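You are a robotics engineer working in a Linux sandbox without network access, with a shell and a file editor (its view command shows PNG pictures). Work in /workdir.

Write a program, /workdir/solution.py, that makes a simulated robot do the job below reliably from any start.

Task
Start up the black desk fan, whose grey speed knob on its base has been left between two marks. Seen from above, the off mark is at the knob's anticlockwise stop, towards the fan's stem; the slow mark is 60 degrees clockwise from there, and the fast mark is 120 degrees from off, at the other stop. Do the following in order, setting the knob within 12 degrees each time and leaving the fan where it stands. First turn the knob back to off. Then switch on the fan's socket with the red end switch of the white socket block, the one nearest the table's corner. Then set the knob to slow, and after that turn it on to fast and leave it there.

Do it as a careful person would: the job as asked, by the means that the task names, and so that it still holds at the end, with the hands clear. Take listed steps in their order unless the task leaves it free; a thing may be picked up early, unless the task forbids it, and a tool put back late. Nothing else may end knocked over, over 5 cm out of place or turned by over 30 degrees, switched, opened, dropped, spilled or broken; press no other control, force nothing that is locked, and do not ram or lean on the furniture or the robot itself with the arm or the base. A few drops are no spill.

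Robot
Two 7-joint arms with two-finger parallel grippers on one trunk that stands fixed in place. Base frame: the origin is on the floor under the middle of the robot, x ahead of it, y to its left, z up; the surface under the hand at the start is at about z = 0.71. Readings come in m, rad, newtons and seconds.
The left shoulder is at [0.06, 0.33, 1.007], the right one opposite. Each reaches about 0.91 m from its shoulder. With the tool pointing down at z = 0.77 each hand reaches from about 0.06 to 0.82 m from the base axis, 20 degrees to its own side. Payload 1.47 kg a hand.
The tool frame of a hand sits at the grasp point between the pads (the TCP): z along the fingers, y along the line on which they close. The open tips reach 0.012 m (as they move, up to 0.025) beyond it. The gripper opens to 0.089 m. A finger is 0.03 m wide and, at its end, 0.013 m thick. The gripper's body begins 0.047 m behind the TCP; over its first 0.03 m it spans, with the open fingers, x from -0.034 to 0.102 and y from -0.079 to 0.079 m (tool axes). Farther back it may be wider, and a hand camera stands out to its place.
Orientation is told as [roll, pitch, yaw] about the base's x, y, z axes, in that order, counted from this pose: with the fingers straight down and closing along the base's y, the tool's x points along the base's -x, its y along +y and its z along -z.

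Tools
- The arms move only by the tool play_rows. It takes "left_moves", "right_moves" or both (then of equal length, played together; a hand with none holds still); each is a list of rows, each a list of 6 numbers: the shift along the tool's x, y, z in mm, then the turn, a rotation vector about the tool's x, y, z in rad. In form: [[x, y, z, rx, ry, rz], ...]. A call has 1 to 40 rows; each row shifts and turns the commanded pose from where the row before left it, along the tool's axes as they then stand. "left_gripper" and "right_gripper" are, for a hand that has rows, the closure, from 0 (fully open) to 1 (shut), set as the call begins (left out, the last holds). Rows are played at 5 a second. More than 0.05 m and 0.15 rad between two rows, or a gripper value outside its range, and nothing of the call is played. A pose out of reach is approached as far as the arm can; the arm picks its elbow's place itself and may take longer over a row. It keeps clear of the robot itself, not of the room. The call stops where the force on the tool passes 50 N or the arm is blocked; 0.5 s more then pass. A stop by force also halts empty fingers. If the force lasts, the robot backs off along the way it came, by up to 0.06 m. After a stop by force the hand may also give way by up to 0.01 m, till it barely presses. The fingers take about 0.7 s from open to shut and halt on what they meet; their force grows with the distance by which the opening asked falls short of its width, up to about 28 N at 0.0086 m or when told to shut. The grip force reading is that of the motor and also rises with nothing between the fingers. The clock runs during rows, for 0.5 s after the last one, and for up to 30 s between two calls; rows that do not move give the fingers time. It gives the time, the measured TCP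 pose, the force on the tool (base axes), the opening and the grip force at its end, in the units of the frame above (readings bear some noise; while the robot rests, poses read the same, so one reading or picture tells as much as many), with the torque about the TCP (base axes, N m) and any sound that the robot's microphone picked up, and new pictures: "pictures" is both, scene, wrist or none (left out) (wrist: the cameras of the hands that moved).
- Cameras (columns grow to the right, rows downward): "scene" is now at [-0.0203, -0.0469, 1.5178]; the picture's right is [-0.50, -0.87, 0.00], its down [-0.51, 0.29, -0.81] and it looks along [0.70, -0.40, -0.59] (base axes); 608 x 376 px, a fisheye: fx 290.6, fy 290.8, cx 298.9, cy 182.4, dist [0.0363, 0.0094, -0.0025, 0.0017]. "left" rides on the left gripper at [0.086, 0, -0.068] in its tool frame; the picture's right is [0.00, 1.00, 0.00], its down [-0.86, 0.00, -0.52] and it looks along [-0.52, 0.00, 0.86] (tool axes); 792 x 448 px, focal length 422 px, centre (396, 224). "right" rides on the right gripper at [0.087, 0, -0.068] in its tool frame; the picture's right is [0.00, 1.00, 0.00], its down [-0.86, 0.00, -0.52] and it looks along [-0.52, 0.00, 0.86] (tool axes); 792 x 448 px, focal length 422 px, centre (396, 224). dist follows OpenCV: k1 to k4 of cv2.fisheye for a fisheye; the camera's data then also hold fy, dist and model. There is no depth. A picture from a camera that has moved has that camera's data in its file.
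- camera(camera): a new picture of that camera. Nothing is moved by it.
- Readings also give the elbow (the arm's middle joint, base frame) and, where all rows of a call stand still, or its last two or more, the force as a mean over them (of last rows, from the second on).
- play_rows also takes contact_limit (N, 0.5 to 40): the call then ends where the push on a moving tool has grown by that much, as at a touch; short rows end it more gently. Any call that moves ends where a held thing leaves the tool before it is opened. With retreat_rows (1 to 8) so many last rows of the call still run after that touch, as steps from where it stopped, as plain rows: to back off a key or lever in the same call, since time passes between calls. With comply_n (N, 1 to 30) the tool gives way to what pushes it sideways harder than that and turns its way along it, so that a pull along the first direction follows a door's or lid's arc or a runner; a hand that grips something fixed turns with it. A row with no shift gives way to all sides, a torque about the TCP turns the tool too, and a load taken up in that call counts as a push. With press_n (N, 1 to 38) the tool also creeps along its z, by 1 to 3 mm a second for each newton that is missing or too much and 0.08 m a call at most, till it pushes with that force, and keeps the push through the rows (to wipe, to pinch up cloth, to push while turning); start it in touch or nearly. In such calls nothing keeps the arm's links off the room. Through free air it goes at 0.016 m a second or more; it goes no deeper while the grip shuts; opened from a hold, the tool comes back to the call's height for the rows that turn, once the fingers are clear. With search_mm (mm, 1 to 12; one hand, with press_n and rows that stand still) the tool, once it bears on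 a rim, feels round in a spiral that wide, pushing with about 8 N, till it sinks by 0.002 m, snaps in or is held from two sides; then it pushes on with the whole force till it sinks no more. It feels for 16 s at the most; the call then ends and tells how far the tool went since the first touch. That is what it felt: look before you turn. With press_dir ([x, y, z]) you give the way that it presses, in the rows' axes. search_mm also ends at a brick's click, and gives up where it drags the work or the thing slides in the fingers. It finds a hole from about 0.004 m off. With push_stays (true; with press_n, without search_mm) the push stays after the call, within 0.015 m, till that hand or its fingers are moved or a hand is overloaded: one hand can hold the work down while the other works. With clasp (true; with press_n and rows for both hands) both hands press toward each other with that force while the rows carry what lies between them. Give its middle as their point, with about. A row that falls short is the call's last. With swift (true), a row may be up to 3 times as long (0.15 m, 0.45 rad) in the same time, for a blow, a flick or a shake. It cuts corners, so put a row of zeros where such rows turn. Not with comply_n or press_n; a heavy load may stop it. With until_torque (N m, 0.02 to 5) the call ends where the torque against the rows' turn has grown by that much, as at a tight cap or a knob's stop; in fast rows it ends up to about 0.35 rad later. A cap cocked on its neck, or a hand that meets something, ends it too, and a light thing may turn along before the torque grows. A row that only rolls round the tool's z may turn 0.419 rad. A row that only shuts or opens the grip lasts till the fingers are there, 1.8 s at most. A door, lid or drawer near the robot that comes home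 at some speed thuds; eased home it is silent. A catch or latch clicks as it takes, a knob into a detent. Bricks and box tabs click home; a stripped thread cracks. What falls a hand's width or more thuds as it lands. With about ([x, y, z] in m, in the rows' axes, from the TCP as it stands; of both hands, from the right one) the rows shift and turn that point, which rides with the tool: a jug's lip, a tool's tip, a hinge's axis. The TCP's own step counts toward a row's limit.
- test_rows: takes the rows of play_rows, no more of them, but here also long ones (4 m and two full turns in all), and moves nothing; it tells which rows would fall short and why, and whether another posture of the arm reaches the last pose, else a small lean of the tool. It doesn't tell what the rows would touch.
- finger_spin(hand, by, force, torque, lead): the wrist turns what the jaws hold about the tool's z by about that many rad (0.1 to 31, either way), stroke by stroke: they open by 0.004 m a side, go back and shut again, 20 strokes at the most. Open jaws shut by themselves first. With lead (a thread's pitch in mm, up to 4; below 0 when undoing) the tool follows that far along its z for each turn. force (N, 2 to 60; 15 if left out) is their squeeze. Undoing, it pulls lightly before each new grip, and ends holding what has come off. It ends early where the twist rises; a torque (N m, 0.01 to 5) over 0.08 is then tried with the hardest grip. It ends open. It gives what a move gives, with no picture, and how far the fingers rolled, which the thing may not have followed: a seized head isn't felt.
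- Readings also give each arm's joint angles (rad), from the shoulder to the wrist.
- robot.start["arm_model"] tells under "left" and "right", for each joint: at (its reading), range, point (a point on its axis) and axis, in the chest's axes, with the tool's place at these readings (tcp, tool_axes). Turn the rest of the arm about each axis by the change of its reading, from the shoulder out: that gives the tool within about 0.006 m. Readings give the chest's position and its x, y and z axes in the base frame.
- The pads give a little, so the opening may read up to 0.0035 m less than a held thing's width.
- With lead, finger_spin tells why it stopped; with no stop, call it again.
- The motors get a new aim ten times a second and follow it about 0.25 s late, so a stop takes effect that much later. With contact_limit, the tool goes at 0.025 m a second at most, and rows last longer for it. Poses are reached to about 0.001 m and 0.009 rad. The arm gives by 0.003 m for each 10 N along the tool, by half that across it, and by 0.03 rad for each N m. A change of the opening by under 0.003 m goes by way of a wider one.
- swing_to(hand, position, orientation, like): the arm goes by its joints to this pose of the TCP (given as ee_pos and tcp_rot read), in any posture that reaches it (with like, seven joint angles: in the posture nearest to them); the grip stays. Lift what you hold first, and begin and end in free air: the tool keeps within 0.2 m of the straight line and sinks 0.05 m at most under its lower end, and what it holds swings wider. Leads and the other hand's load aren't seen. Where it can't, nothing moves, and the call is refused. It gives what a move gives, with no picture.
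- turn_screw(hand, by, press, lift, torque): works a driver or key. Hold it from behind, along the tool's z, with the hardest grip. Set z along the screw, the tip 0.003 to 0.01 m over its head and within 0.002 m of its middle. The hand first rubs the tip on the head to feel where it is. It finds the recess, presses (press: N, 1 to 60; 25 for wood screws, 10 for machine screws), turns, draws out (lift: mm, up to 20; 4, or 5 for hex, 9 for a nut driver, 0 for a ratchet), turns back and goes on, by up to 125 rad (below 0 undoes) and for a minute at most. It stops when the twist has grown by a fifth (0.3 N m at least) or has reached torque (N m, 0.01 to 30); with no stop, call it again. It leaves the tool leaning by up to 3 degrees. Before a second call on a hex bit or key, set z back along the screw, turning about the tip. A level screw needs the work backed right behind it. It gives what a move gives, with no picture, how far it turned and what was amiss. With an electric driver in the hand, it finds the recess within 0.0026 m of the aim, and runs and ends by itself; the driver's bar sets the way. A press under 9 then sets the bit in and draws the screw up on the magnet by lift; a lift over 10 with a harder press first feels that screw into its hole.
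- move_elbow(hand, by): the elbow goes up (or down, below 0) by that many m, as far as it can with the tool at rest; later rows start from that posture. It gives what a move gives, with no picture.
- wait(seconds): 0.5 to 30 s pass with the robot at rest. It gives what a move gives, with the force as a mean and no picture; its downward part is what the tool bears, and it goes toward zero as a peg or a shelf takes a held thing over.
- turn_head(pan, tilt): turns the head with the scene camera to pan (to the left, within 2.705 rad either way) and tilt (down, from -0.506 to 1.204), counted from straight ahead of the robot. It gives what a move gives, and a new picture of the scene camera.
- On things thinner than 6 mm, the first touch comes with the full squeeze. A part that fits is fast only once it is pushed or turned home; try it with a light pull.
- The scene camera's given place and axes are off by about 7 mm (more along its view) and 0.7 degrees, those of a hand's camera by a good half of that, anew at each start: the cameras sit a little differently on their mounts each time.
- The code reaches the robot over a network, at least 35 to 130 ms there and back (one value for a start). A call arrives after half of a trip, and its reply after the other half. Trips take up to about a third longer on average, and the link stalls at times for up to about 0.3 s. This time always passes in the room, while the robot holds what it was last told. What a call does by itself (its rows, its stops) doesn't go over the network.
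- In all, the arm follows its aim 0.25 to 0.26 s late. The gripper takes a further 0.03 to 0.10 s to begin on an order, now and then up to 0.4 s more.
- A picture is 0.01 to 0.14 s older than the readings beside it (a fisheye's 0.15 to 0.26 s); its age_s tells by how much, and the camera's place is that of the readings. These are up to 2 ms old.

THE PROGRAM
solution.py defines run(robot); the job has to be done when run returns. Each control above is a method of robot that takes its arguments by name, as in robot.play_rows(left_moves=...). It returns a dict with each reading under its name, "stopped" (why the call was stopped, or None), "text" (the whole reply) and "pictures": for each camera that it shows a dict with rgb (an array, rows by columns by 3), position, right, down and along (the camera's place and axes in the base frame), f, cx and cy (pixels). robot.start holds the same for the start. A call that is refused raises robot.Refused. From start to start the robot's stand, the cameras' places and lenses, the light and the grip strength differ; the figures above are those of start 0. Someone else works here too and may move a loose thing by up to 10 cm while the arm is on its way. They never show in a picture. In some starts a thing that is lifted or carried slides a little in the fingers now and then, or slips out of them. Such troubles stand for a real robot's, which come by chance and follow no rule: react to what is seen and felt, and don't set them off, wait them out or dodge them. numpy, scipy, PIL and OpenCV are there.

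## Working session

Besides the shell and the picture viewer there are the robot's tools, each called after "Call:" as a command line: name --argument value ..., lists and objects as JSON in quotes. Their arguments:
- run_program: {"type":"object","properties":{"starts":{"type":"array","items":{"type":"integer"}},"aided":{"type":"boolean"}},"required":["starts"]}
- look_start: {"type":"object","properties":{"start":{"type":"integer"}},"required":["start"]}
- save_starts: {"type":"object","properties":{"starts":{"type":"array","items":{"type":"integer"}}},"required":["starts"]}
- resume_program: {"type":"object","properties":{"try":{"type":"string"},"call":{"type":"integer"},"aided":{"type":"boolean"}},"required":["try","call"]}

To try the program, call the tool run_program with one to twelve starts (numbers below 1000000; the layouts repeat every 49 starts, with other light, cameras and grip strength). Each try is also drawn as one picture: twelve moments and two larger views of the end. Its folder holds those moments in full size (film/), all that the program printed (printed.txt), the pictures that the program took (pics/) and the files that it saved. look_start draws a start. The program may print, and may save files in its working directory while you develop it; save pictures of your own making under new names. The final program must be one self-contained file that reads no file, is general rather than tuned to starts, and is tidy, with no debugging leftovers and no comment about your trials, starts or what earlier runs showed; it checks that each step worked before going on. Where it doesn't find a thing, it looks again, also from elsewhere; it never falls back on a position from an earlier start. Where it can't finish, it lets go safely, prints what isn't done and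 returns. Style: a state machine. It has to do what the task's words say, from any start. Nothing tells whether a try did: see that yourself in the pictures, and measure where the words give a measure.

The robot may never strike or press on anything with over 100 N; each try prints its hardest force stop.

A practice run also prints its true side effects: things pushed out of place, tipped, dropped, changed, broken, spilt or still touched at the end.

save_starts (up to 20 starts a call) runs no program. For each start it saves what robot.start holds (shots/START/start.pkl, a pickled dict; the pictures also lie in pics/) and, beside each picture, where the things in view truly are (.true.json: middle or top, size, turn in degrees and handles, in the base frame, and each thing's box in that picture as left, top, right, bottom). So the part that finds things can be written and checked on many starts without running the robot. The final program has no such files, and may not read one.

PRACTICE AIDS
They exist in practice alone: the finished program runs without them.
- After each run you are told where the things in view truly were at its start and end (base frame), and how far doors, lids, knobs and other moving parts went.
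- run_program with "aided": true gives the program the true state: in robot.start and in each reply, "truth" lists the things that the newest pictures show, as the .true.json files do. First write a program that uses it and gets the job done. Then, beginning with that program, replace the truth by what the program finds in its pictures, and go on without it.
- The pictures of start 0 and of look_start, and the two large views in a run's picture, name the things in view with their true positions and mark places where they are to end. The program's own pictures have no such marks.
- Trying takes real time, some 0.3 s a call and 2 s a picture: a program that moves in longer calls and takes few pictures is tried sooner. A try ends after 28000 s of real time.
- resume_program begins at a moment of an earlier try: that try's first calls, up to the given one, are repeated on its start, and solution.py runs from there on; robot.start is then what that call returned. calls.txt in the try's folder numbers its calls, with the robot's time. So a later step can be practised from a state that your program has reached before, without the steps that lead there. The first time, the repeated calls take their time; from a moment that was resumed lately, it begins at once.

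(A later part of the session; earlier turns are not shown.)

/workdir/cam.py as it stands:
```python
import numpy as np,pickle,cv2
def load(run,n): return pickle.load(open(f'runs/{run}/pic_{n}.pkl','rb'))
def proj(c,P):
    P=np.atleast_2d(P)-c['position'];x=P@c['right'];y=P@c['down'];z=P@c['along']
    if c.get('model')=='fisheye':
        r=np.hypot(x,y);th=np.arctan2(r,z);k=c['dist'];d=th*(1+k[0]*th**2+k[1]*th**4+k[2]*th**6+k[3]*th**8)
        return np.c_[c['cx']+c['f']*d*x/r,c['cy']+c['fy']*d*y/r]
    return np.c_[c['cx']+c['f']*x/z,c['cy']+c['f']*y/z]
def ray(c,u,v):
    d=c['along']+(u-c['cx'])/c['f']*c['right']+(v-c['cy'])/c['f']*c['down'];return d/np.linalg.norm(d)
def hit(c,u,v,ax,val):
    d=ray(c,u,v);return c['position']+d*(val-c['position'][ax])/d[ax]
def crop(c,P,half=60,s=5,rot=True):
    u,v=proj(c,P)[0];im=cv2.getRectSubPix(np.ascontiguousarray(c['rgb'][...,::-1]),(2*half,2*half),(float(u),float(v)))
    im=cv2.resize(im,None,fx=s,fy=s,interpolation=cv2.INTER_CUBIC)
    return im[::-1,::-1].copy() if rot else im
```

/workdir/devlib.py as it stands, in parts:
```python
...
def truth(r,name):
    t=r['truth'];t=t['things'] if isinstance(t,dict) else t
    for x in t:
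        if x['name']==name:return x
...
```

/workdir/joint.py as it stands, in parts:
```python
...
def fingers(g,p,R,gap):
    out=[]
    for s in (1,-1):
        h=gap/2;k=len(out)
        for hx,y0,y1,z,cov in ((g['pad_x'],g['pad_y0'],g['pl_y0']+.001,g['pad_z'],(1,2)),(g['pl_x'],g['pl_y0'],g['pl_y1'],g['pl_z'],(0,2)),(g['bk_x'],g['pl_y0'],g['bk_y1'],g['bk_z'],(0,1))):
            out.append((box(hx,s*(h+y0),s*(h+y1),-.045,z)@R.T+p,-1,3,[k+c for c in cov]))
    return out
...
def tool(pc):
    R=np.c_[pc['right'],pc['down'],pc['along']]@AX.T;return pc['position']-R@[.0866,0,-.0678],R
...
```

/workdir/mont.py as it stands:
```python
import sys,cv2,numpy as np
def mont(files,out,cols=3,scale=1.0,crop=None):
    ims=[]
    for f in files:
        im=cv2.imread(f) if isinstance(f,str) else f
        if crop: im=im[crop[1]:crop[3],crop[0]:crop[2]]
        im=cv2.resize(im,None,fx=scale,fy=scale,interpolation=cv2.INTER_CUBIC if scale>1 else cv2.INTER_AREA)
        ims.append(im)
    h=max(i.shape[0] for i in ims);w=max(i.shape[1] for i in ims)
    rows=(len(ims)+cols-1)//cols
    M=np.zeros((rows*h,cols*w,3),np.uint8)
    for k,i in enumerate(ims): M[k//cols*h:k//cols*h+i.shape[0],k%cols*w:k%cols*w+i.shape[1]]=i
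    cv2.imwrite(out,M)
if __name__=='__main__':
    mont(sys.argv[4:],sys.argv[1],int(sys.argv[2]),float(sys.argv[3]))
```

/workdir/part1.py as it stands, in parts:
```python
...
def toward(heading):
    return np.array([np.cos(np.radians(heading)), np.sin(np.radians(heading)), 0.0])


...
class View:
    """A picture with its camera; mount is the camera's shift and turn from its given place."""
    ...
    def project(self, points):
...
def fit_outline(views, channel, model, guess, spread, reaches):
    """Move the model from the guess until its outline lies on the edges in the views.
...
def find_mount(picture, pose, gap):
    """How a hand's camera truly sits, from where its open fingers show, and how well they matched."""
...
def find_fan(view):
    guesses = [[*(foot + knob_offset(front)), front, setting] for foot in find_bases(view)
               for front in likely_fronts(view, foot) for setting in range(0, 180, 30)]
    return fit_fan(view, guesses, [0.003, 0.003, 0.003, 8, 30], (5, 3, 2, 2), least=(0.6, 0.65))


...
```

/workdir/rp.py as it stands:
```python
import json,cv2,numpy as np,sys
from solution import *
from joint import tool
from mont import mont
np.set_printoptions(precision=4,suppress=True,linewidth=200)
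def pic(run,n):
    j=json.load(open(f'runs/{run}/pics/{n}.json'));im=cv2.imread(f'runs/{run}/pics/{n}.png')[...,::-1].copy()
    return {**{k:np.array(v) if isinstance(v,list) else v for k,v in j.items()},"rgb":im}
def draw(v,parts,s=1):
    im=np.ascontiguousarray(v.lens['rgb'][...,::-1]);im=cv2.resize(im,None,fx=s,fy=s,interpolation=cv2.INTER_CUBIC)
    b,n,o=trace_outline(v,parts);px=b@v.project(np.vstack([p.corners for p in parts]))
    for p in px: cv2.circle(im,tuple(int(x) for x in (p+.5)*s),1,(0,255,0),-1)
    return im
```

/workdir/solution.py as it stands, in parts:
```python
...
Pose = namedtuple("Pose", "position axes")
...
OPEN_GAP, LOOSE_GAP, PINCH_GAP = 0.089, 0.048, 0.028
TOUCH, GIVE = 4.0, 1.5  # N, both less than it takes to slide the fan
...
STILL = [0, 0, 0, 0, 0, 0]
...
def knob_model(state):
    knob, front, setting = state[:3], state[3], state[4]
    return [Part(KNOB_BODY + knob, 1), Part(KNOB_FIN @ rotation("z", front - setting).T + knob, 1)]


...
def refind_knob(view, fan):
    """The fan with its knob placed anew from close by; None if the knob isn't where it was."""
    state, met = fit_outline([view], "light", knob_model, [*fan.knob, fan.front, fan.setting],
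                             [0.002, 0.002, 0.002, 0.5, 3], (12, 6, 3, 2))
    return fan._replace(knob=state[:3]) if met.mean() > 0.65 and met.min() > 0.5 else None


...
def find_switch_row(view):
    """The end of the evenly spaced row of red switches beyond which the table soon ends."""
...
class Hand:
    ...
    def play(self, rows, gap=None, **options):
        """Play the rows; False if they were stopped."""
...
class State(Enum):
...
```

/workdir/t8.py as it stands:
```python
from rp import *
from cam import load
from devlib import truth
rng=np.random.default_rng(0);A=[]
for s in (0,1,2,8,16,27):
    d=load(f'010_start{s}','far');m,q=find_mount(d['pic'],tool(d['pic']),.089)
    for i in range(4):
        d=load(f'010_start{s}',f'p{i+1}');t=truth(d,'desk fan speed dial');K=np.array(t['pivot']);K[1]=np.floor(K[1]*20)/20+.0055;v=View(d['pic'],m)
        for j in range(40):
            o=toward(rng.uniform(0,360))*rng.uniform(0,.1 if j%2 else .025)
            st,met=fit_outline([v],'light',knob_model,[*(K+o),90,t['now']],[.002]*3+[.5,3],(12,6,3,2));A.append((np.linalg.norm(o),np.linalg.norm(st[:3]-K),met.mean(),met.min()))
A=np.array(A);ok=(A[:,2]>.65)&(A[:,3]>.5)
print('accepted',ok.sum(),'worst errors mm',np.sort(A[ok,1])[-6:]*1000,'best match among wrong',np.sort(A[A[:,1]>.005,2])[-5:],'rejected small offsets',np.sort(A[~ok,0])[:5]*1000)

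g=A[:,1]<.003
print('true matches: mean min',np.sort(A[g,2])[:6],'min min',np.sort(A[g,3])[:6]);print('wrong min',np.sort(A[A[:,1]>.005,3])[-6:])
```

```bash
cd /workdir && cat > t10.py <<'E'
from rp import *
import glob,os,sys
ims=[]
for R in ('012_start106','012_start101'):
    L=sorted(os.path.basename(f)[:-4] for f in glob.glob(f'runs/{R}/pics/*_left.png'))[1:]
    p=pic(R,L[0]);m,q=find_mount(p,Pose(*tool(p)),.089);f=None;out=[]
    for n in L:
        p=pic(R,n);v=View(p,m)
        if p['position'][2]<.80 and f:
            st,met=fit_outline([v],'light',knob_model,[*f.knob,f.front,f.setting],[.002]*3+[.5,3],(12,6,3,2))
            im=draw(v,knob_model(st),2);c=(v.project(st[:3])*2).astype(int);ims.append(cv2.copyMakeBorder(im,300,300,300,300,0)[c[1]+300-220:c[1]+300+120,c[0]+300-200:c[0]+300+200])
        else: f=find_fan(v)
cv2.imwrite('o_close.png',np.vstack([np.hstack(ims[:3]),np.hstack(ims[3:6])]))
E
python3 t10.py
cat >> t8.py <<'E'
E
python3 - <<'E'
import sys;sys.path.insert(0,'/workdir')
import os;os.chdir('/workdir')
from rp import *
from cam import load
from devlib import truth
rng=np.random.default_rng(1);A=[]
for s in (0,1,2,8,16,27):
    d=load(f'010_start{s}','far');m,q=find_mount(d['pic'],tool(d['pic']),.089)
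    for i in range(4):
        d=load(f'010_start{s}',f'p{i+1}');t=truth(d,'desk fan speed dial');K=np.array(t['pivot']);K[1]=np.floor(K[1]*20)/20+.0055;v=View(d['pic'],m)
        for j in range(100):
            o=toward(rng.uniform(0,360))*rng.uniform(0,.1 if j%2 else .035)
            st,met=fit_outline([v],'light',knob_model,[*(K+o),90,t['now']],[.002]*3+[.5,3],(12,6,3,2));A.append((np.linalg.norm(o),np.linalg.norm(st[:3]-K),met.mean(),met.min(),np.linalg.norm(st[:3]-K-o)))
A=np.array(A);W=A[A[:,1]>.005]
for lim in (.002,.003,.004,.006,1):
    w=W[W[:,4]<lim];print(lim,len(w),np.sort(w[:,2])[-5:],np.sort(w[:,3])[-5:])
E
```

```text
0.002 731 [0.5064 0.5332 0.5497 0.5518 0.5718] [0.4086 0.4213 0.4296 0.4456 0.4888]
0.003 1228 [0.5518 0.5548 0.5718 0.5825 0.6023] [0.4456 0.4547 0.4888 0.4951 0.5484]
0.004 1598 [0.5825 0.5884 0.59   0.6023 0.6075] [0.4888 0.4951 0.4996 0.5484 0.5484]
0.006 1837 [0.59   0.5923 0.6023 0.6075 0.6077] [0.4951 0.4996 0.4999 0.5484 0.5484]
1 1887 [0.59   0.5923 0.6023 0.6075 0.6077] [0.4951 0.4996 0.4999 0.5484 0.5484]
```

View /workdir/o_close.png

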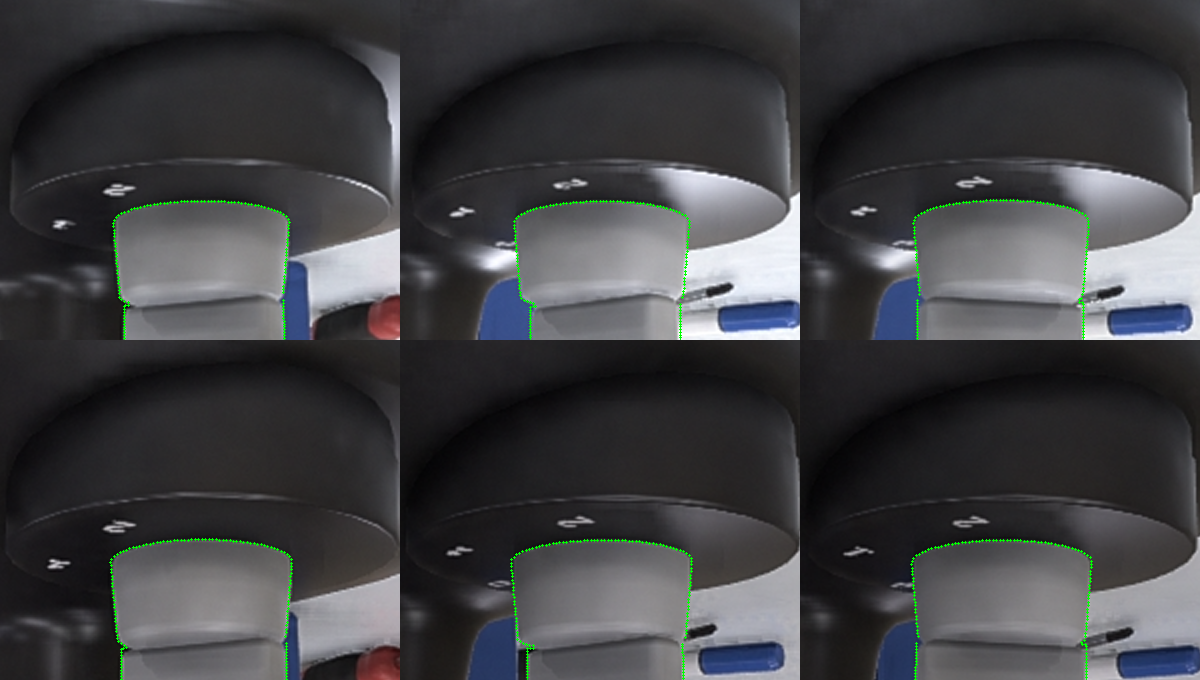

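```bash
cd /workdir && sed -i 's/if met.mean() > 0.65 and met.min() > 0.5 else None/if met.mean() > 0.62 and met.min() > 0.5 else None/' solution.py && cp solution.py sol_v3.py && cat > inject.py <<'E'


class Shaken(FanJob):
    """Development only: falsifies the estimates as if things had been moved."""
    def __init__(self, robot):
        super().__init__(robot)
        self.rng = np.random.default_rng(int(np.sum(robot.start["pictures"]["scene"]["rgb"][::7, ::7].astype(np.int64))))
        self.done = set()

    def count_visit(self, state):
        print(f"   {self.left.reply['time_s']:.0f} {state.name} stopped={self.left.reply['stopped']}")
        key = (len(self.steps), state)
        if key not in self.done and key in ((4, State.SEEK_FAN), (4, State.READ_KNOB), (2, State.REACH_KNOB), (1, State.REACH_KNOB)):
            self.done.add(key)
            shift = toward(self.rng.uniform(0, 360)) * self.rng.uniform(0.03, 0.1)
            print("   INJECT fan", shift.round(3))
            self.fan = self.fan._replace(knob=self.fan.knob + shift)
        if key not in self.done and key == (3, State.READ_SWITCH):
            self.done.add(key)
            shift = toward(self.rng.uniform(0, 360)) * self.rng.uniform(0.06, 0.1)
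            print("   INJECT row", shift.round(3))
            self.row = self.row._replace(end=self.row.end + shift)
        super().count_visit(state)


def run(robot):
    Shaken(robot).run()
E
cat sol_v3.py inject.py > solution.py; python3 -c "import solution"
```

```text
(no output)
```

Call:
run_program --starts '[151,152,153,154]'

```text
start 151: the program ran to its end; ended at 276 s after 104 calls; force stops 0; side effects: none; picture: runs/013_start151/film.png
truly, at the start (base frame, m): desk fan speed dial middle [0.78, 0.006, 0.757], turned to 30.0 degrees (shut 0.0, open 120.0); fourth socket switch middle [0.345, 0.0, 0.75], turned to -10.0 degrees (shut -10.0, open 10.0); glue gun plug middle [0.415, -0.18, 0.758], turned 90.0 degrees; laptop adapter plug middle [0.415, -0.09, 0.758], turned 90.0 degrees; second socket switch middle [0.345, -0.18, 0.75], turned to -10.0 degrees (shut -10.0, open 10.0); third socket switch middle [0.345, -0.09, 0.75], turned to -10.0 degrees (shut -10.0, open 10.0); soldering iron plug middle [0.415, -0.27, 0.758], turned 90.0 degrees; first socket switch middle [0.345, -0.27, 0.75], turned to -10.0 degrees (shut -10.0, open 10.0); desk fan plug middle [0.415, 0.0, 0.758], turned 90.0 degrees; desk fan cord middle [0.623, -0.08, 0.749]
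truly, at the end (base frame, m): desk fan speed dial middle [0.78, 0.006, 0.757], turned to 120.0 degrees (shut 0.0, open 120.0); fourth socket switch middle [0.343, 0.0, 0.75], turned to 10.0 degrees (shut -10.0, open 10.0); soldering iron plug middle [0.415, -0.27, 0.758], turned 90.0 degrees; first socket switch middle [0.345, -0.27, 0.75], turned to -10.0 degrees (shut -10.0, open 10.0); glue gun plug middle [0.415, -0.18, 0.758], turned 90.0 degrees; second socket switch middle [0.345, -0.18, 0.75], turned to -10.0 degrees (shut -10.0, open 10.0); laptop adapter plug middle [0.415, -0.09, 0.758], turned 90.0 degrees; third socket switch middle [0.345, -0.09, 0.75], turned to -10.0 degrees (shut -10.0, open 10.0); solder reel middle [0.6, -0.5, 0.724], turned 90.0 degrees; glue gun cord middle [0.456, -0.596, 0.717]
truly, parts that move: desk fan speed dial turns from 0 (shut) to 120 (open) degrees: 30 at the start, -0 to 120 on the way, 120 at the end; fourth socket switch turns from -10 (shut) to 10 (open) degrees: -10 at the start, -10 to 10 on the way, 10 at the end; second socket switch turns from -10 (shut) to 10 (open) degrees: -10 at the start, -10 to -10 on the way, -10 at the end; third socket switch turns from -10 (shut) to 10 (open) degrees: -10 at the start, -10 to -10 on the way, -10 at the end; first socket switch turns from -10 (shut) to 10 (open) degrees: -10 at the start, -10 to -10 on the way, -10 at the end; desk fan vanes turns from 0 (shut) to 180 (open) degrees: 0.3 at the start, 0.2 to 266719 on the way, 266719 at the end
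   0 NEXT_STEP stopped=None
   0 SURVEY stopped=None
   2 NEXT_STEP stopped=None
   2 SEEK_FAN stopped=None
   INJECT fan [ 0.039 -0.062  0.   ]
   25 READ_KNOB stopped=None
   INJECT fan [ 0.046 -0.062  0.   ]
   35 SEEK_FAN stopped=stopped in row 6 (left hand): the force on the tool changed by as much as was asked; the commanded pose now lies on the row's line, as far along as the tool got
   43 READ_KNOB stopped=None
   49 REACH_KNOB stopped=None
   59 STROKE stopped=None
   67 STROKE stopped=None
   73 LEAVE_KNOB stopped=None
   79 READ_KNOB stopped=None
Done: turn the knob to off (it reads 0 degrees)
   83 NEXT_STEP stopped=None
   83 READ_SWITCH stopped=None
   INJECT row [-0.018  0.067  0.   ]
   83 PRESS_SWITCH stopped=None
   83 READ_SWITCH stopped=None
Done: switch on the fan's socket (its I end is down)
   83 NEXT_STEP stopped=None
   83 READ_KNOB stopped=None
   111 REACH_KNOB stopped=None
   INJECT fan [0.042 0.013 0.   ]
   122 LEAVE_KNOB stopped=None
   126 READ_KNOB stopped=None
   129 SEEK_FAN stopped=None
   139 READ_KNOB stopped=None
   148 REACH_KNOB stopped=None
   157 STROKE stopped=None
   165 STROKE stopped=None
   172 STROKE stopped=None
   180 LEAVE_KNOB stopped=None
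   187 READ_KNOB stopped=None
Done: set the knob to slow (it reads 60 degrees)
   192 NEXT_STEP stopped=None
   192 READ_KNOB stopped=None
   195 REACH_KNOB stopped=None
   INJECT fan [-0.037  0.01   0.   ]
   205 LEAVE_KNOB stopped=None
   209 READ_KNOB stopped=None
   212 SEEK_FAN stopped=None
   220 READ_KNOB stopped=None
   229 REACH_KNOB stopped=None
   238 STROKE stopped=None
   245 STROKE stopped=None
   252 STROKE stopped=None
   260 LEAVE_KNOB stopped=None
   266 READ_KNOB stopped=None
Done: turn the knob on to fast (it reads 118 degrees)
   270 NEXT_STEP stopped=None
   270 CLEAR stopped=None

start 152: the program ran to its end; ended at 292 s after 110 calls; force stops 0; side effects: none; picture: runs/013_start152/film.png
truly, at the start (base frame, m): desk fan speed dial middle [0.78, 0.055, 0.757], turned to 30.0 degrees (shut 0.0, open 120.0); fourth socket switch middle [0.345, 0.05, 0.75], turned to -10.0 degrees (shut -10.0, open 10.0); glue gun plug middle [0.415, -0.13, 0.758], turned 90.0 degrees; laptop adapter plug middle [0.415, -0.04, 0.758], turned 90.0 degrees; second socket switch middle [0.345, -0.13, 0.75], turned to -10.0 degrees (shut -10.0, open 10.0); soldering iron plug middle [0.415, -0.22, 0.758], turned 90.0 degrees; third socket switch middle [0.345, -0.04, 0.75], turned to -10.0 degrees (shut -10.0, open 10.0); first socket switch middle [0.345, -0.22, 0.75], turned to -10.0 degrees (shut -10.0, open 10.0); desk fan plug middle [0.415, 0.05, 0.758], turned 90.0 degrees; desk fan vanes middle [0.78, 0.027, 0.975], turned to 0.3 degrees (shut 0.0, open 180.0); desk fan cord middle [0.623, -0.03, 0.749]
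truly, at the end (base frame, m): desk fan speed dial middle [0.78, 0.055, 0.757], turned to 120.0 degrees (shut 0.0, open 120.0); fourth socket switch middle [0.343, 0.05, 0.75], turned to 10.0 degrees (shut -10.0, open 10.0); soldering iron plug middle [0.415, -0.22, 0.758], turned 90.0 degrees; first socket switch middle [0.345, -0.22, 0.75], turned to -10.0 degrees (shut -10.0, open 10.0); glue gun plug middle [0.415, -0.13, 0.758], turned 90.0 degrees; second socket switch middle [0.345, -0.13, 0.75], turned to -10.0 degrees (shut -10.0, open 10.0); glue gun cord middle [0.456, -0.547, 0.717]; solder reel middle [0.6, -0.45, 0.724], turned 90.0 degrees; desk fan plug middle [0.415, 0.05, 0.758], turned 90.0 degrees; laptop adapter plug middle [0.415, -0.04, 0.758], turned 90.0 degrees; third socket switch middle [0.345, -0.04, 0.75], turned to -10.0 degrees (shut -10.0, open 10.0); laptop adapter cord middle [0.665, -0.472, 0.717]
truly, parts that move: desk fan speed dial turns from 0 (shut) to 120 (open) degrees: 30 at the start, 0.5 to 120 on the way, 120 at the end; fourth socket switch turns from -10 (shut) to 10 (open) degrees: -10 at the start, -10 to 10 on the way, 10 at the end; second socket switch turns from -10 (shut) to 10 (open) degrees: -10 at the start, -10 to -10 on the way, -10 at the end; third socket switch turns from -10 (shut) to 10 (open) degrees: -10 at the start, -10 to -10 on the way, -10 at the end; first socket switch turns from -10 (shut) to 10 (open) degrees: -10 at the start, -10 to -10 on the way, -10 at the end; desk fan vanes turns from 0 (shut) to 180 (open) degrees: 0.3 at the start, 0.3 to 226701 on the way, 226701 at the end
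   0 NEXT_STEP stopped=None
   0 SURVEY stopped=None
   2 NEXT_STEP stopped=None
   2 SEEK_FAN stopped=None
   INJECT fan [0.009 0.066 0.   ]
   19 READ_KNOB stopped=None
   INJECT fan [-0.025 -0.095  0.   ]
   34 SEEK_FAN stopped=stopped in row 11 (left hand): the force on the tool changed by as much as was asked; the commanded pose now lies on the row's line, as far along as the tool got
   41 READ_KNOB stopped=None
   48 REACH_KNOB stopped=None
   58 STROKE stopped=None
   65 STROKE stopped=None
   71 LEAVE_KNOB stopped=None
   77 READ_KNOB stopped=None
Done: turn the knob to off (it reads 0 degrees)
   81 NEXT_STEP stopped=None
   81 READ_SWITCH stopped=None
   INJECT row [ 0.088 -0.019  0.   ]
   81 SURVEY stopped=None
   94 NEXT_STEP stopped=None
   94 READ_SWITCH stopped=None
   94 PRESS_SWITCH stopped=None
   94 READ_SWITCH stopped=None
Done: switch on the fan's socket (its I end is down)
   94 NEXT_STEP stopped=None
   94 SEEK_FAN stopped=None
   134 READ_KNOB stopped=None
   143 REACH_KNOB stopped=None
   INJECT fan [-0.072 -0.048  0.   ]
   153 LEAVE_KNOB stopped=None
   157 READ_KNOB stopped=None
   160 SEEK_FAN stopped=None
   171 READ_KNOB stopped=None
   180 REACH_KNOB stopped=None
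   190 STROKE stopped=None
   197 STROKE stopped=None
   204 STROKE stopped=None
   211 LEAVE_KNOB stopped=None
   217 READ_KNOB stopped=None
Done: set the knob to slow (it reads 59 degrees)
   222 NEXT_STEP stopped=None
   222 READ_KNOB stopped=None
   225 REACH_KNOB stopped=None
   INJECT fan [ 0.044 -0.068  0.   ]
   231 SEEK_FAN stopped=stopped in row 6 (left hand): the force on the tool changed by as much as was asked; the commanded pose now lies on the row's line, as far along as the tool got
   239 READ_KNOB stopped=None
   245 REACH_KNOB stopped=None
   254 STROKE stopped=None
   262 STROKE stopped=None
   269 STROKE stopped=None
   276 LEAVE_KNOB stopped=None
   282 READ_KNOB stopped=None
Done: turn the knob on to fast (it reads 118 degrees)
   287 NEXT_STEP stopped=None
   287 CLEAR stopped=None

start 153: the program ran to its end; ended at 326 s after 115 calls; force stops 0; side effects: none; picture: runs/013_start153/film.png
truly, at the start (base frame, m): desk fan speed dial middle [0.78, -0.044, 0.757], turned to 30.0 degrees (shut 0.0, open 120.0); fourth socket switch middle [0.345, -0.05, 0.75], turned to -10.0 degrees (shut -10.0, open 10.0); glue gun plug middle [0.415, -0.23, 0.758], turned 90.0 degrees; laptop adapter plug middle [0.415, -0.14, 0.758], turned 90.0 degrees; soldering iron plug middle [0.415, -0.32, 0.758], turned 90.0 degrees; second socket switch middle [0.345, -0.23, 0.75], turned to -10.0 degrees (shut -10.0, open 10.0); desk fan plug middle [0.415, -0.05, 0.758], turned 90.0 degrees; third socket switch middle [0.345, -0.14, 0.75], turned to -10.0 degrees (shut -10.0, open 10.0); first socket switch middle [0.345, -0.32, 0.75], turned to -10.0 degrees (shut -10.0, open 10.0); desk fan cord middle [0.623, -0.13, 0.749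]; desk fan vanes middle [0.78, -0.073, 0.975], turned to 0.3 degrees (shut 0.0, open 180.0)
truly, at the end (base frame, m): desk fan speed dial middle [0.78, -0.044, 0.757], turned to 119.9 degrees (shut 0.0, open 120.0); fourth socket switch middle [0.343, -0.05, 0.75], turned to 10.0 degrees (shut -10.0, open 10.0); soldering iron plug middle [0.415, -0.32, 0.758], turned 90.0 degrees; first socket switch middle [0.345, -0.32, 0.75], turned to -10.0 degrees (shut -10.0, open 10.0); glue gun plug middle [0.415, -0.23, 0.758], turned 90.0 degrees; second socket switch middle [0.345, -0.23, 0.75], turned to -10.0 degrees (shut -10.0, open 10.0); laptop adapter plug middle [0.415, -0.14, 0.758], turned 90.0 degrees; third socket switch middle [0.345, -0.14, 0.75], turned to -10.0 degrees (shut -10.0, open 10.0); desk fan plug middle [0.415, -0.05, 0.758], turned 90.0 degrees; solder reel middle [0.6, -0.55, 0.724], turned 90.0 degrees; desk fan cord middle [0.623, -0.13, 0.749]; glue gun cord middle [0.456, -0.646, 0.717]
truly, parts that move: desk fan speed dial turns from 0 (shut) to 120 (open) degrees: 30 at the start, -0 to 119.9 on the way, 119.9 at the end; fourth socket switch turns from -10 (shut) to 10 (open) degrees: -10 at the start, -10 to 10 on the way, 10 at the end; second socket switch turns from -10 (shut) to 10 (open) degrees: -10 at the start, -10 to -10 on the way, -10 at the end; third socket switch turns from -10 (shut) to 10 (open) degrees: -10 at the start, -10 to -10 on the way, -10 at the end; first socket switch turns from -10 (shut) to 10 (open) degrees: -10 at the start, -10 to -10 on the way, -10 at the end; desk fan vanes turns from 0 (shut) to 180 (open) degrees: 0.3 at the start, 0.3 to 271468 on the way, 271468 at the end
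   0 NEXT_STEP stopped=None
   0 SURVEY stopped=None
   2 NEXT_STEP stopped=None
   2 SEEK_FAN stopped=None
   INJECT fan [0.07  0.022 0.   ]
   24 READ_KNOB stopped=None
   INJECT fan [0.023 0.06  0.   ]
   32 SEEK_FAN stopped=None
   41 READ_KNOB stopped=None
   51 REACH_KNOB stopped=None
   63 STROKE stopped=None
   70 STROKE stopped=None
   76 LEAVE_KNOB stopped=None
   82 READ_KNOB stopped=None
Done: turn the knob to off (it reads 0 degrees)
   86 NEXT_STEP stopped=None
   86 READ_SWITCH stopped=None
   INJECT row [0.078 0.054 0.   ]
   86 SURVEY stopped=None
   101 NEXT_STEP stopped=None
   101 READ_SWITCH stopped=None
   101 PRESS_SWITCH stopped=None
   101 READ_SWITCH stopped=None
Done: switch on the fan's socket (its I end is down)
   101 NEXT_STEP stopped=None
   101 SEEK_FAN stopped=None
   143 READ_KNOB stopped=None
   154 REACH_KNOB stopped=None
   INJECT fan [0.002 0.036 0.   ]
   166 LEAVE_KNOB stopped=None
   170 READ_KNOB stopped=None
   173 SEEK_FAN stopped=None
   182 READ_KNOB stopped=None
   193 REACH_KNOB stopped=None
   205 STROKE stopped=None
   213 STROKE stopped=None
   220 STROKE stopped=None
   228 LEAVE_KNOB stopped=None
   234 READ_KNOB stopped=None
Done: set the knob to slow (it reads 60 degrees)
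   238 NEXT_STEP stopped=None
   238 READ_KNOB stopped=None
   243 REACH_KNOB stopped=None
   INJECT fan [-0.047 -0.027  0.   ]
   253 LEAVE_KNOB stopped=None
   258 READ_KNOB stopped=None
   261 SEEK_FAN stopped=None
   271 READ_KNOB stopped=None
   279 REACH_KNOB stopped=None
   288 STROKE stopped=None
   295 STROKE stopped=None
   303 STROKE stopped=None
   309 LEAVE_KNOB stopped=None
   316 READ_KNOB stopped=None
Done: turn the knob on to fast (it reads 118 degrees)
   320 NEXT_STEP stopped=None
   320 CLEAR stopped=None

start 154: the program ran to its end; ended at 308 s after 115 calls; force stops 0; side effects: none; picture: runs/013_start154/film.png
truly, at the start (base frame, m): desk fan speed dial middle [0.73, 0.006, 0.757], turned to 30.0 degrees (shut 0.0, open 120.0); fourth socket switch middle [0.295, 0.0, 0.75], turned to -10.0 degrees (shut -10.0, open 10.0); glue gun plug middle [0.365, -0.18, 0.758], turned 90.0 degrees; laptop adapter plug middle [0.365, -0.09, 0.758], turned 90.0 degrees; soldering iron plug middle [0.365, -0.27, 0.758], turned 90.0 degrees; second socket switch middle [0.295, -0.18, 0.75], turned to -10.0 degrees (shut -10.0, open 10.0); third socket switch middle [0.295, -0.09, 0.75], turned to -10.0 degrees (shut -10.0, open 10.0); desk fan plug middle [0.365, 0.0, 0.758], turned 90.0 degrees; first socket switch middle [0.295, -0.27, 0.75], turned to -10.0 degrees (shut -10.0, open 10.0); desk fan cord middle [0.573, -0.08, 0.749]; desk fan vanes middle [0.73, -0.023, 0.975], turned to 0.3 degrees (shut 0.0, open 180.0); desk fan middle [0.73, -0.065, 0.909], turned 180.0 degrees; parts bin middle [0.77, -0.24, 0.772], turned 90.0 degrees
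truly, at the end (base frame, m): desk fan speed dial middle [0.73, 0.006, 0.757], turned to 120.0 degrees (shut 0.0, open 120.0); fourth socket switch middle [0.293, 0.0, 0.75], turned to 10.0 degrees (shut -10.0, open 10.0); soldering iron plug middle [0.365, -0.27, 0.758], turned 90.0 degrees; first socket switch middle [0.295, -0.27, 0.75], turned to -10.0 degrees (shut -10.0, open 10.0); glue gun plug middle [0.365, -0.18, 0.758], turned 90.0 degrees; second socket switch middle [0.295, -0.18, 0.75], turned to -10.0 degrees (shut -10.0, open 10.0); laptop adapter plug middle [0.365, -0.09, 0.758], turned 90.0 degrees; solder reel middle [0.55, -0.5, 0.724], turned 90.0 degrees; third socket switch middle [0.295, -0.09, 0.75], turned to -10.0 degrees (shut -10.0, open 10.0); glue gun cord middle [0.406, -0.596, 0.717]; laptop adapter cord middle [0.615, -0.522, 0.717]; desk fan cord middle [0.573, -0.08, 0.749]
truly, parts that move: desk fan speed dial turns from 0 (shut) to 120 (open) degrees: 30 at the start, 0 to 120 on the way, 120 at the end; fourth socket switch turns from -10 (shut) to 10 (open) degrees: -10 at the start, -10 to 10 on the way, 10 at the end; second socket switch turns from -10 (shut) to 10 (open) degrees: -10 at the start, -10 to -10 on the way, -10 at the end; third socket switch turns from -10 (shut) to 10 (open) degrees: -10 at the start, -10 to -10 on the way, -10 at the end; first socket switch turns from -10 (shut) to 10 (open) degrees: -10 at the start, -10 to -10 on the way, -10 at the end; desk fan vanes turns from 0 (shut) to 180 (open) degrees: 0.3 at the start, 0.3 to 265362 on the way, 265362 at the end
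   0 NEXT_STEP stopped=None
   0 SURVEY stopped=None
   2 NEXT_STEP stopped=None
   2 SEEK_FAN stopped=None
   INJECT fan [-0.057  0.03   0.   ]
   19 READ_KNOB stopped=None
   INJECT fan [-0.099 -0.015  0.   ]
   30 SEEK_FAN stopped=None
   39 READ_KNOB stopped=None
   50 REACH_KNOB stopped=None
   60 STROKE stopped=None
   68 STROKE stopped=None
   74 LEAVE_KNOB stopped=None
   80 READ_KNOB stopped=None
Done: turn the knob to off (it reads 0 degrees)
   84 NEXT_STEP stopped=None
   84 READ_SWITCH stopped=None
   INJECT row [-0.072  0.002  0.   ]
   84 SURVEY stopped=None
   97 NEXT_STEP stopped=None
   97 READ_SWITCH stopped=None
   97 PRESS_SWITCH stopped=None
   97 READ_SWITCH stopped=None
Done: switch on the fan's socket (its I end is down)
   97 NEXT_STEP stopped=None
   97 SEEK_FAN stopped=None
   137 READ_KNOB stopped=None
   146 REACH_KNOB stopped=None
   INJECT fan [0.063 0.044 0.   ]
   157 LEAVE_KNOB stopped=None
   161 READ_KNOB stopped=None
   165 SEEK_FAN stopped=None
   173 READ_KNOB stopped=None
   182 REACH_KNOB stopped=None
   191 STROKE stopped=None
   199 STROKE stopped=None
   206 STROKE stopped=None
   213 LEAVE_KNOB stopped=None
   219 READ_KNOB stopped=None
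Done: set the knob to slow (it reads 59 degrees)
   224 NEXT_STEP stopped=None
   224 READ_KNOB stopped=None
   227 REACH_KNOB stopped=None
   INJECT fan [-0.043  0.025  0.   ]
   235 LEAVE_KNOB stopped=None
   240 READ_KNOB stopped=None
   243 SEEK_FAN stopped=None
   250 READ_KNOB stopped=None
   258 REACH_KNOB stopped=None
   268 STROKE stopped=None
   275 STROKE stopped=None
   284 STROKE stopped=None
   292 LEAVE_KNOB stopped=None
   298 READ_KNOB stopped=None
Done: turn the knob on to fast (it reads 118 degrees)
   302 NEXT_STEP stopped=None
   302 CLEAR stopped=None
```

```bash
cd /workdir && cat > inject2.py <<'E'


class Shaken(FanJob):
    """Development only: hides the fan in the first surveys and gives up with the knob in the fingers."""
    def overviews(self):
        for view in super().overviews():
            print("   view", self.visits[State.SURVEY], find_fan(view), find_switch_row(view))
            if self.visits[State.SURVEY] >= 3:
                yield view

    def stroke(self):
        if len(self.steps) == 2 and len(self.strokes) == 2:
            self.left.play([STILL] * 5, gap=PINCH_GAP, comply_n=GIVE)
            self.left.play([[0, 0, 500, 0, 0, 0]])
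        return super().stroke()


def run(robot):
    np.set_printoptions(precision=3, suppress=True)
    Shaken(robot).run()
E
cat sol_v3.py inject2.py > solution.py; python3 -c "import solution"
```

```text
(no output)
```

Call:
run_program --starts '[155]' --aided true

```text
start 155: the program ran to its end; ended at 180 s after 71 calls; force stops 0; side effects: none; picture: runs/014_start155/film.png
truly, at the start (base frame, m): desk fan speed dial middle [0.83, 0.006, 0.757], turned to 30.0 degrees (shut 0.0, open 120.0); fourth socket switch middle [0.395, 0.0, 0.75], turned to -10.0 degrees (shut -10.0, open 10.0); glue gun plug middle [0.465, -0.18, 0.758], turned 90.0 degrees; laptop adapter plug middle [0.465, -0.09, 0.758], turned 90.0 degrees; second socket switch middle [0.395, -0.18, 0.75], turned to -10.0 degrees (shut -10.0, open 10.0); soldering iron plug middle [0.465, -0.27, 0.758], turned 90.0 degrees; third socket switch middle [0.395, -0.09, 0.75], turned to -10.0 degrees (shut -10.0, open 10.0); first socket switch middle [0.395, -0.27, 0.75], turned to -10.0 degrees (shut -10.0, open 10.0); desk fan plug middle [0.465, 0.0, 0.758], turned 90.0 degrees; desk fan cord middle [0.673, -0.08, 0.749]; desk fan vanes middle [0.83, -0.023, 0.975], turned to 0.3 degrees (shut 0.0, open 180.0)
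truly, at the end (base frame, m): desk fan speed dial middle [0.83, 0.006, 0.757], turned to 20.1 degrees (shut 0.0, open 120.0); fourth socket switch middle [0.393, 0.0, 0.75], turned to 10.0 degrees (shut -10.0, open 10.0); soldering iron plug middle [0.465, -0.27, 0.758], turned 90.0 degrees; first socket switch middle [0.395, -0.27, 0.75], turned to -10.0 degrees (shut -10.0, open 10.0); glue gun plug middle [0.465, -0.18, 0.758], turned 90.0 degrees; second socket switch middle [0.395, -0.18, 0.75], turned to -10.0 degrees (shut -10.0, open 10.0); laptop adapter plug middle [0.465, -0.09, 0.758], turned 90.0 degrees; third socket switch middle [0.395, -0.09, 0.75], turned to -10.0 degrees (shut -10.0, open 10.0); glue gun cord middle [0.506, -0.596, 0.717]; solder reel middle [0.65, -0.5, 0.724], turned 90.0 degrees
truly, parts that move: desk fan speed dial turns from 0 (shut) to 120 (open) degrees: 30 at the start, -0 to 30 on the way, 20.1 at the end; fourth socket switch turns from -10 (shut) to 10 (open) degrees: -10 at the start, -10 to 10 on the way, 10 at the end; second socket switch turns from -10 (shut) to 10 (open) degrees: -10 at the start, -10 to -10 on the way, -10 at the end; third socket switch turns from -10 (shut) to 10 (open) degrees: -10 at the start, -10 to -10 on the way, -10 at the end; first socket switch turns from -10 (shut) to 10 (open) degrees: -10 at the start, -10 to -10 on the way, -10 at the end; desk fan vanes turns from 0 (shut) to 180 (open) degrees: 0.3 at the start, 0.3 to 0.3 on the way, 0.3 at the end
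   view 1 Fan(knob=array([ 0.828, -0.   ,  0.748]), front=np.float64(85.60493925575513), setting=None) SwitchRow(end=array([ 0.384, -0.003,  0.751]), outward=array([0.007, 1.   , 0.   ]))
   view 1 Fan(knob=array([0.83 , 0.003, 0.747]), front=np.float64(86.2033512768201), setting=None) SwitchRow(end=array([0.386, 0.002, 0.751]), outward=array([0.017, 1.   , 0.   ]))
   view 1 Fan(knob=array([ 0.824, -0.006,  0.748]), front=np.float64(87.47592268433299), setting=None) SwitchRow(end=array([ 0.385, -0.009,  0.751]), outward=array([0.012, 1.   , 0.   ]))
   view 1 Fan(knob=array([ 0.822, -0.001,  0.747]), front=np.float64(86.47800926606374), setting=None) SwitchRow(end=array([ 0.38 , -0.003,  0.751]), outward=array([0.014, 1.   , 0.   ]))
   view 1 Fan(knob=array([ 0.828, -0.004,  0.747]), front=np.float64(87.8462521834583), setting=np.float64(-20.423297305304715)) SwitchRow(end=array([ 0.389, -0.006,  0.751]), outward=array([0.015, 1.   , 0.   ]))
   view 1 None None
   view 1 None None
   view 2 Fan(knob=array([ 0.83 , -0.001,  0.748]), front=np.float64(85.2545515522243), setting=None) SwitchRow(end=array([ 0.386, -0.004,  0.751]), outward=array([0.013, 1.   , 0.   ]))
   view 2 Fan(knob=array([0.829, 0.003, 0.748]), front=np.float64(86.60686099836953), setting=None) SwitchRow(end=array([0.386, 0.002, 0.751]), outward=array([0.016, 1.   , 0.   ]))
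   view 2 Fan(knob=array([ 0.824, -0.007,  0.748]), front=np.float64(87.13334935251777), setting=None) SwitchRow(end=array([ 0.385, -0.009,  0.751]), outward=array([0.012, 1.   , 0.   ]))
   view 2 Fan(knob=array([ 0.822, -0.   ,  0.747]), front=np.float64(87.04324664888537), setting=None) SwitchRow(end=array([ 0.38 , -0.002,  0.751]), outward=array([0.014, 1.   , 0.   ]))
   view 2 Fan(knob=array([ 0.828, -0.004,  0.748]), front=np.float64(87.21194421907279), setting=np.float64(-14.402434107184718)) SwitchRow(end=array([ 0.388, -0.006,  0.751]), outward=array([0.014, 1.   , 0.   ]))
   view 2 None None
   view 2 None None
   view 3 Fan(knob=array([ 0.832, -0.002,  0.748]), front=np.float64(84.3246053475351), setting=None) SwitchRow(end=array([ 0.386, -0.004,  0.751]), outward=array([0.012, 1.   , 0.   ]))
Done: turn the knob to off (it reads 0 degrees)
Done: switch on the fan's socket (its I end is down)
Stopping: row 1 steps farther than a row can; nothing moved
Not done: set the knob to slow
Not done: turn the knob on to fast
```

```bash
cd /workdir && cp sol_v3.py solution.py && (python3 -m pyflakes solution.py 2>&1 | head; awk 'length>120{print FILENAME": "FNR": "length}' solution.py; grep -n "print(\|open(\|truth\|imwrite" solution.py; python3 - <<'E'
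import ast,re
s=open('/workdir/solution.py').read();t=ast.parse(s)
names=set()
for n in ast.walk(t):
    if isinstance(n,(ast.FunctionDef,ast.ClassDef)): names.add(n.name)
    if isinstance(n,(ast.Import,ast.ImportFrom)): names|={a.asname or a.name for a in n.names}
for n in t.body:
    if isinstance(n,ast.Assign):
        names|={x.id for tg in n.targets for x in ast.walk(tg) if isinstance(x,ast.Name)}
print([n for n in sorted(names) if len(re.findall(r'\b'+n+r'\b',s))<2])
E
grep -n "#" solution.py | grep -v "# -----"; md5sum solution.py)
```

```text
python3.13: No module named pyflakes
537:                print(f"Stopping: {trouble}")
540:            print(f"Not done: {step.name}")
548:        print(f"Done: {self.steps.pop(0).name} ({evidence})")
['next_step', 'press_switch', 'reach_knob', 'read_knob', 'read_switch', 'seek_fan', 'stroke', 'survey']
32:# The fan's knob stands on a round pedestal on the base, in front of the stem.
37:# A rocker switch: the height of its pivot over the table, and how far it leans either way.
41:# The robot.
45:TOUCH, GIVE = 4.0, 1.5  # N, both less than it takes to slide the fan
46:WRIST_RESERVE = 1.2  # rad by which the last joint winds back as the hand leans in
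48:HEAD_POSES = ((0, 0.8), (-0.35, 0.8), (0.35, 0.8), (0, 0.55), (0, 1.05))  # pan and tilt in rad
50:# The way to the knob; bearings count anticlockwise from the fan's front.
86:# A model is a list of convex parts. A part's contrast is +1 where it is lighter than what
87:# lies round it, -1 where it is darker and 0 where it only hides the parts listed before it.
504:# How often a state may be entered within one step of the job, and what it means if that isn't enough.
562:    # -- finding things from afar
587:    # -- the knob
666:    # -- the switch
704:    # -- the end
b90972a03d102cf16b886f669572d8e0  solution.py
```

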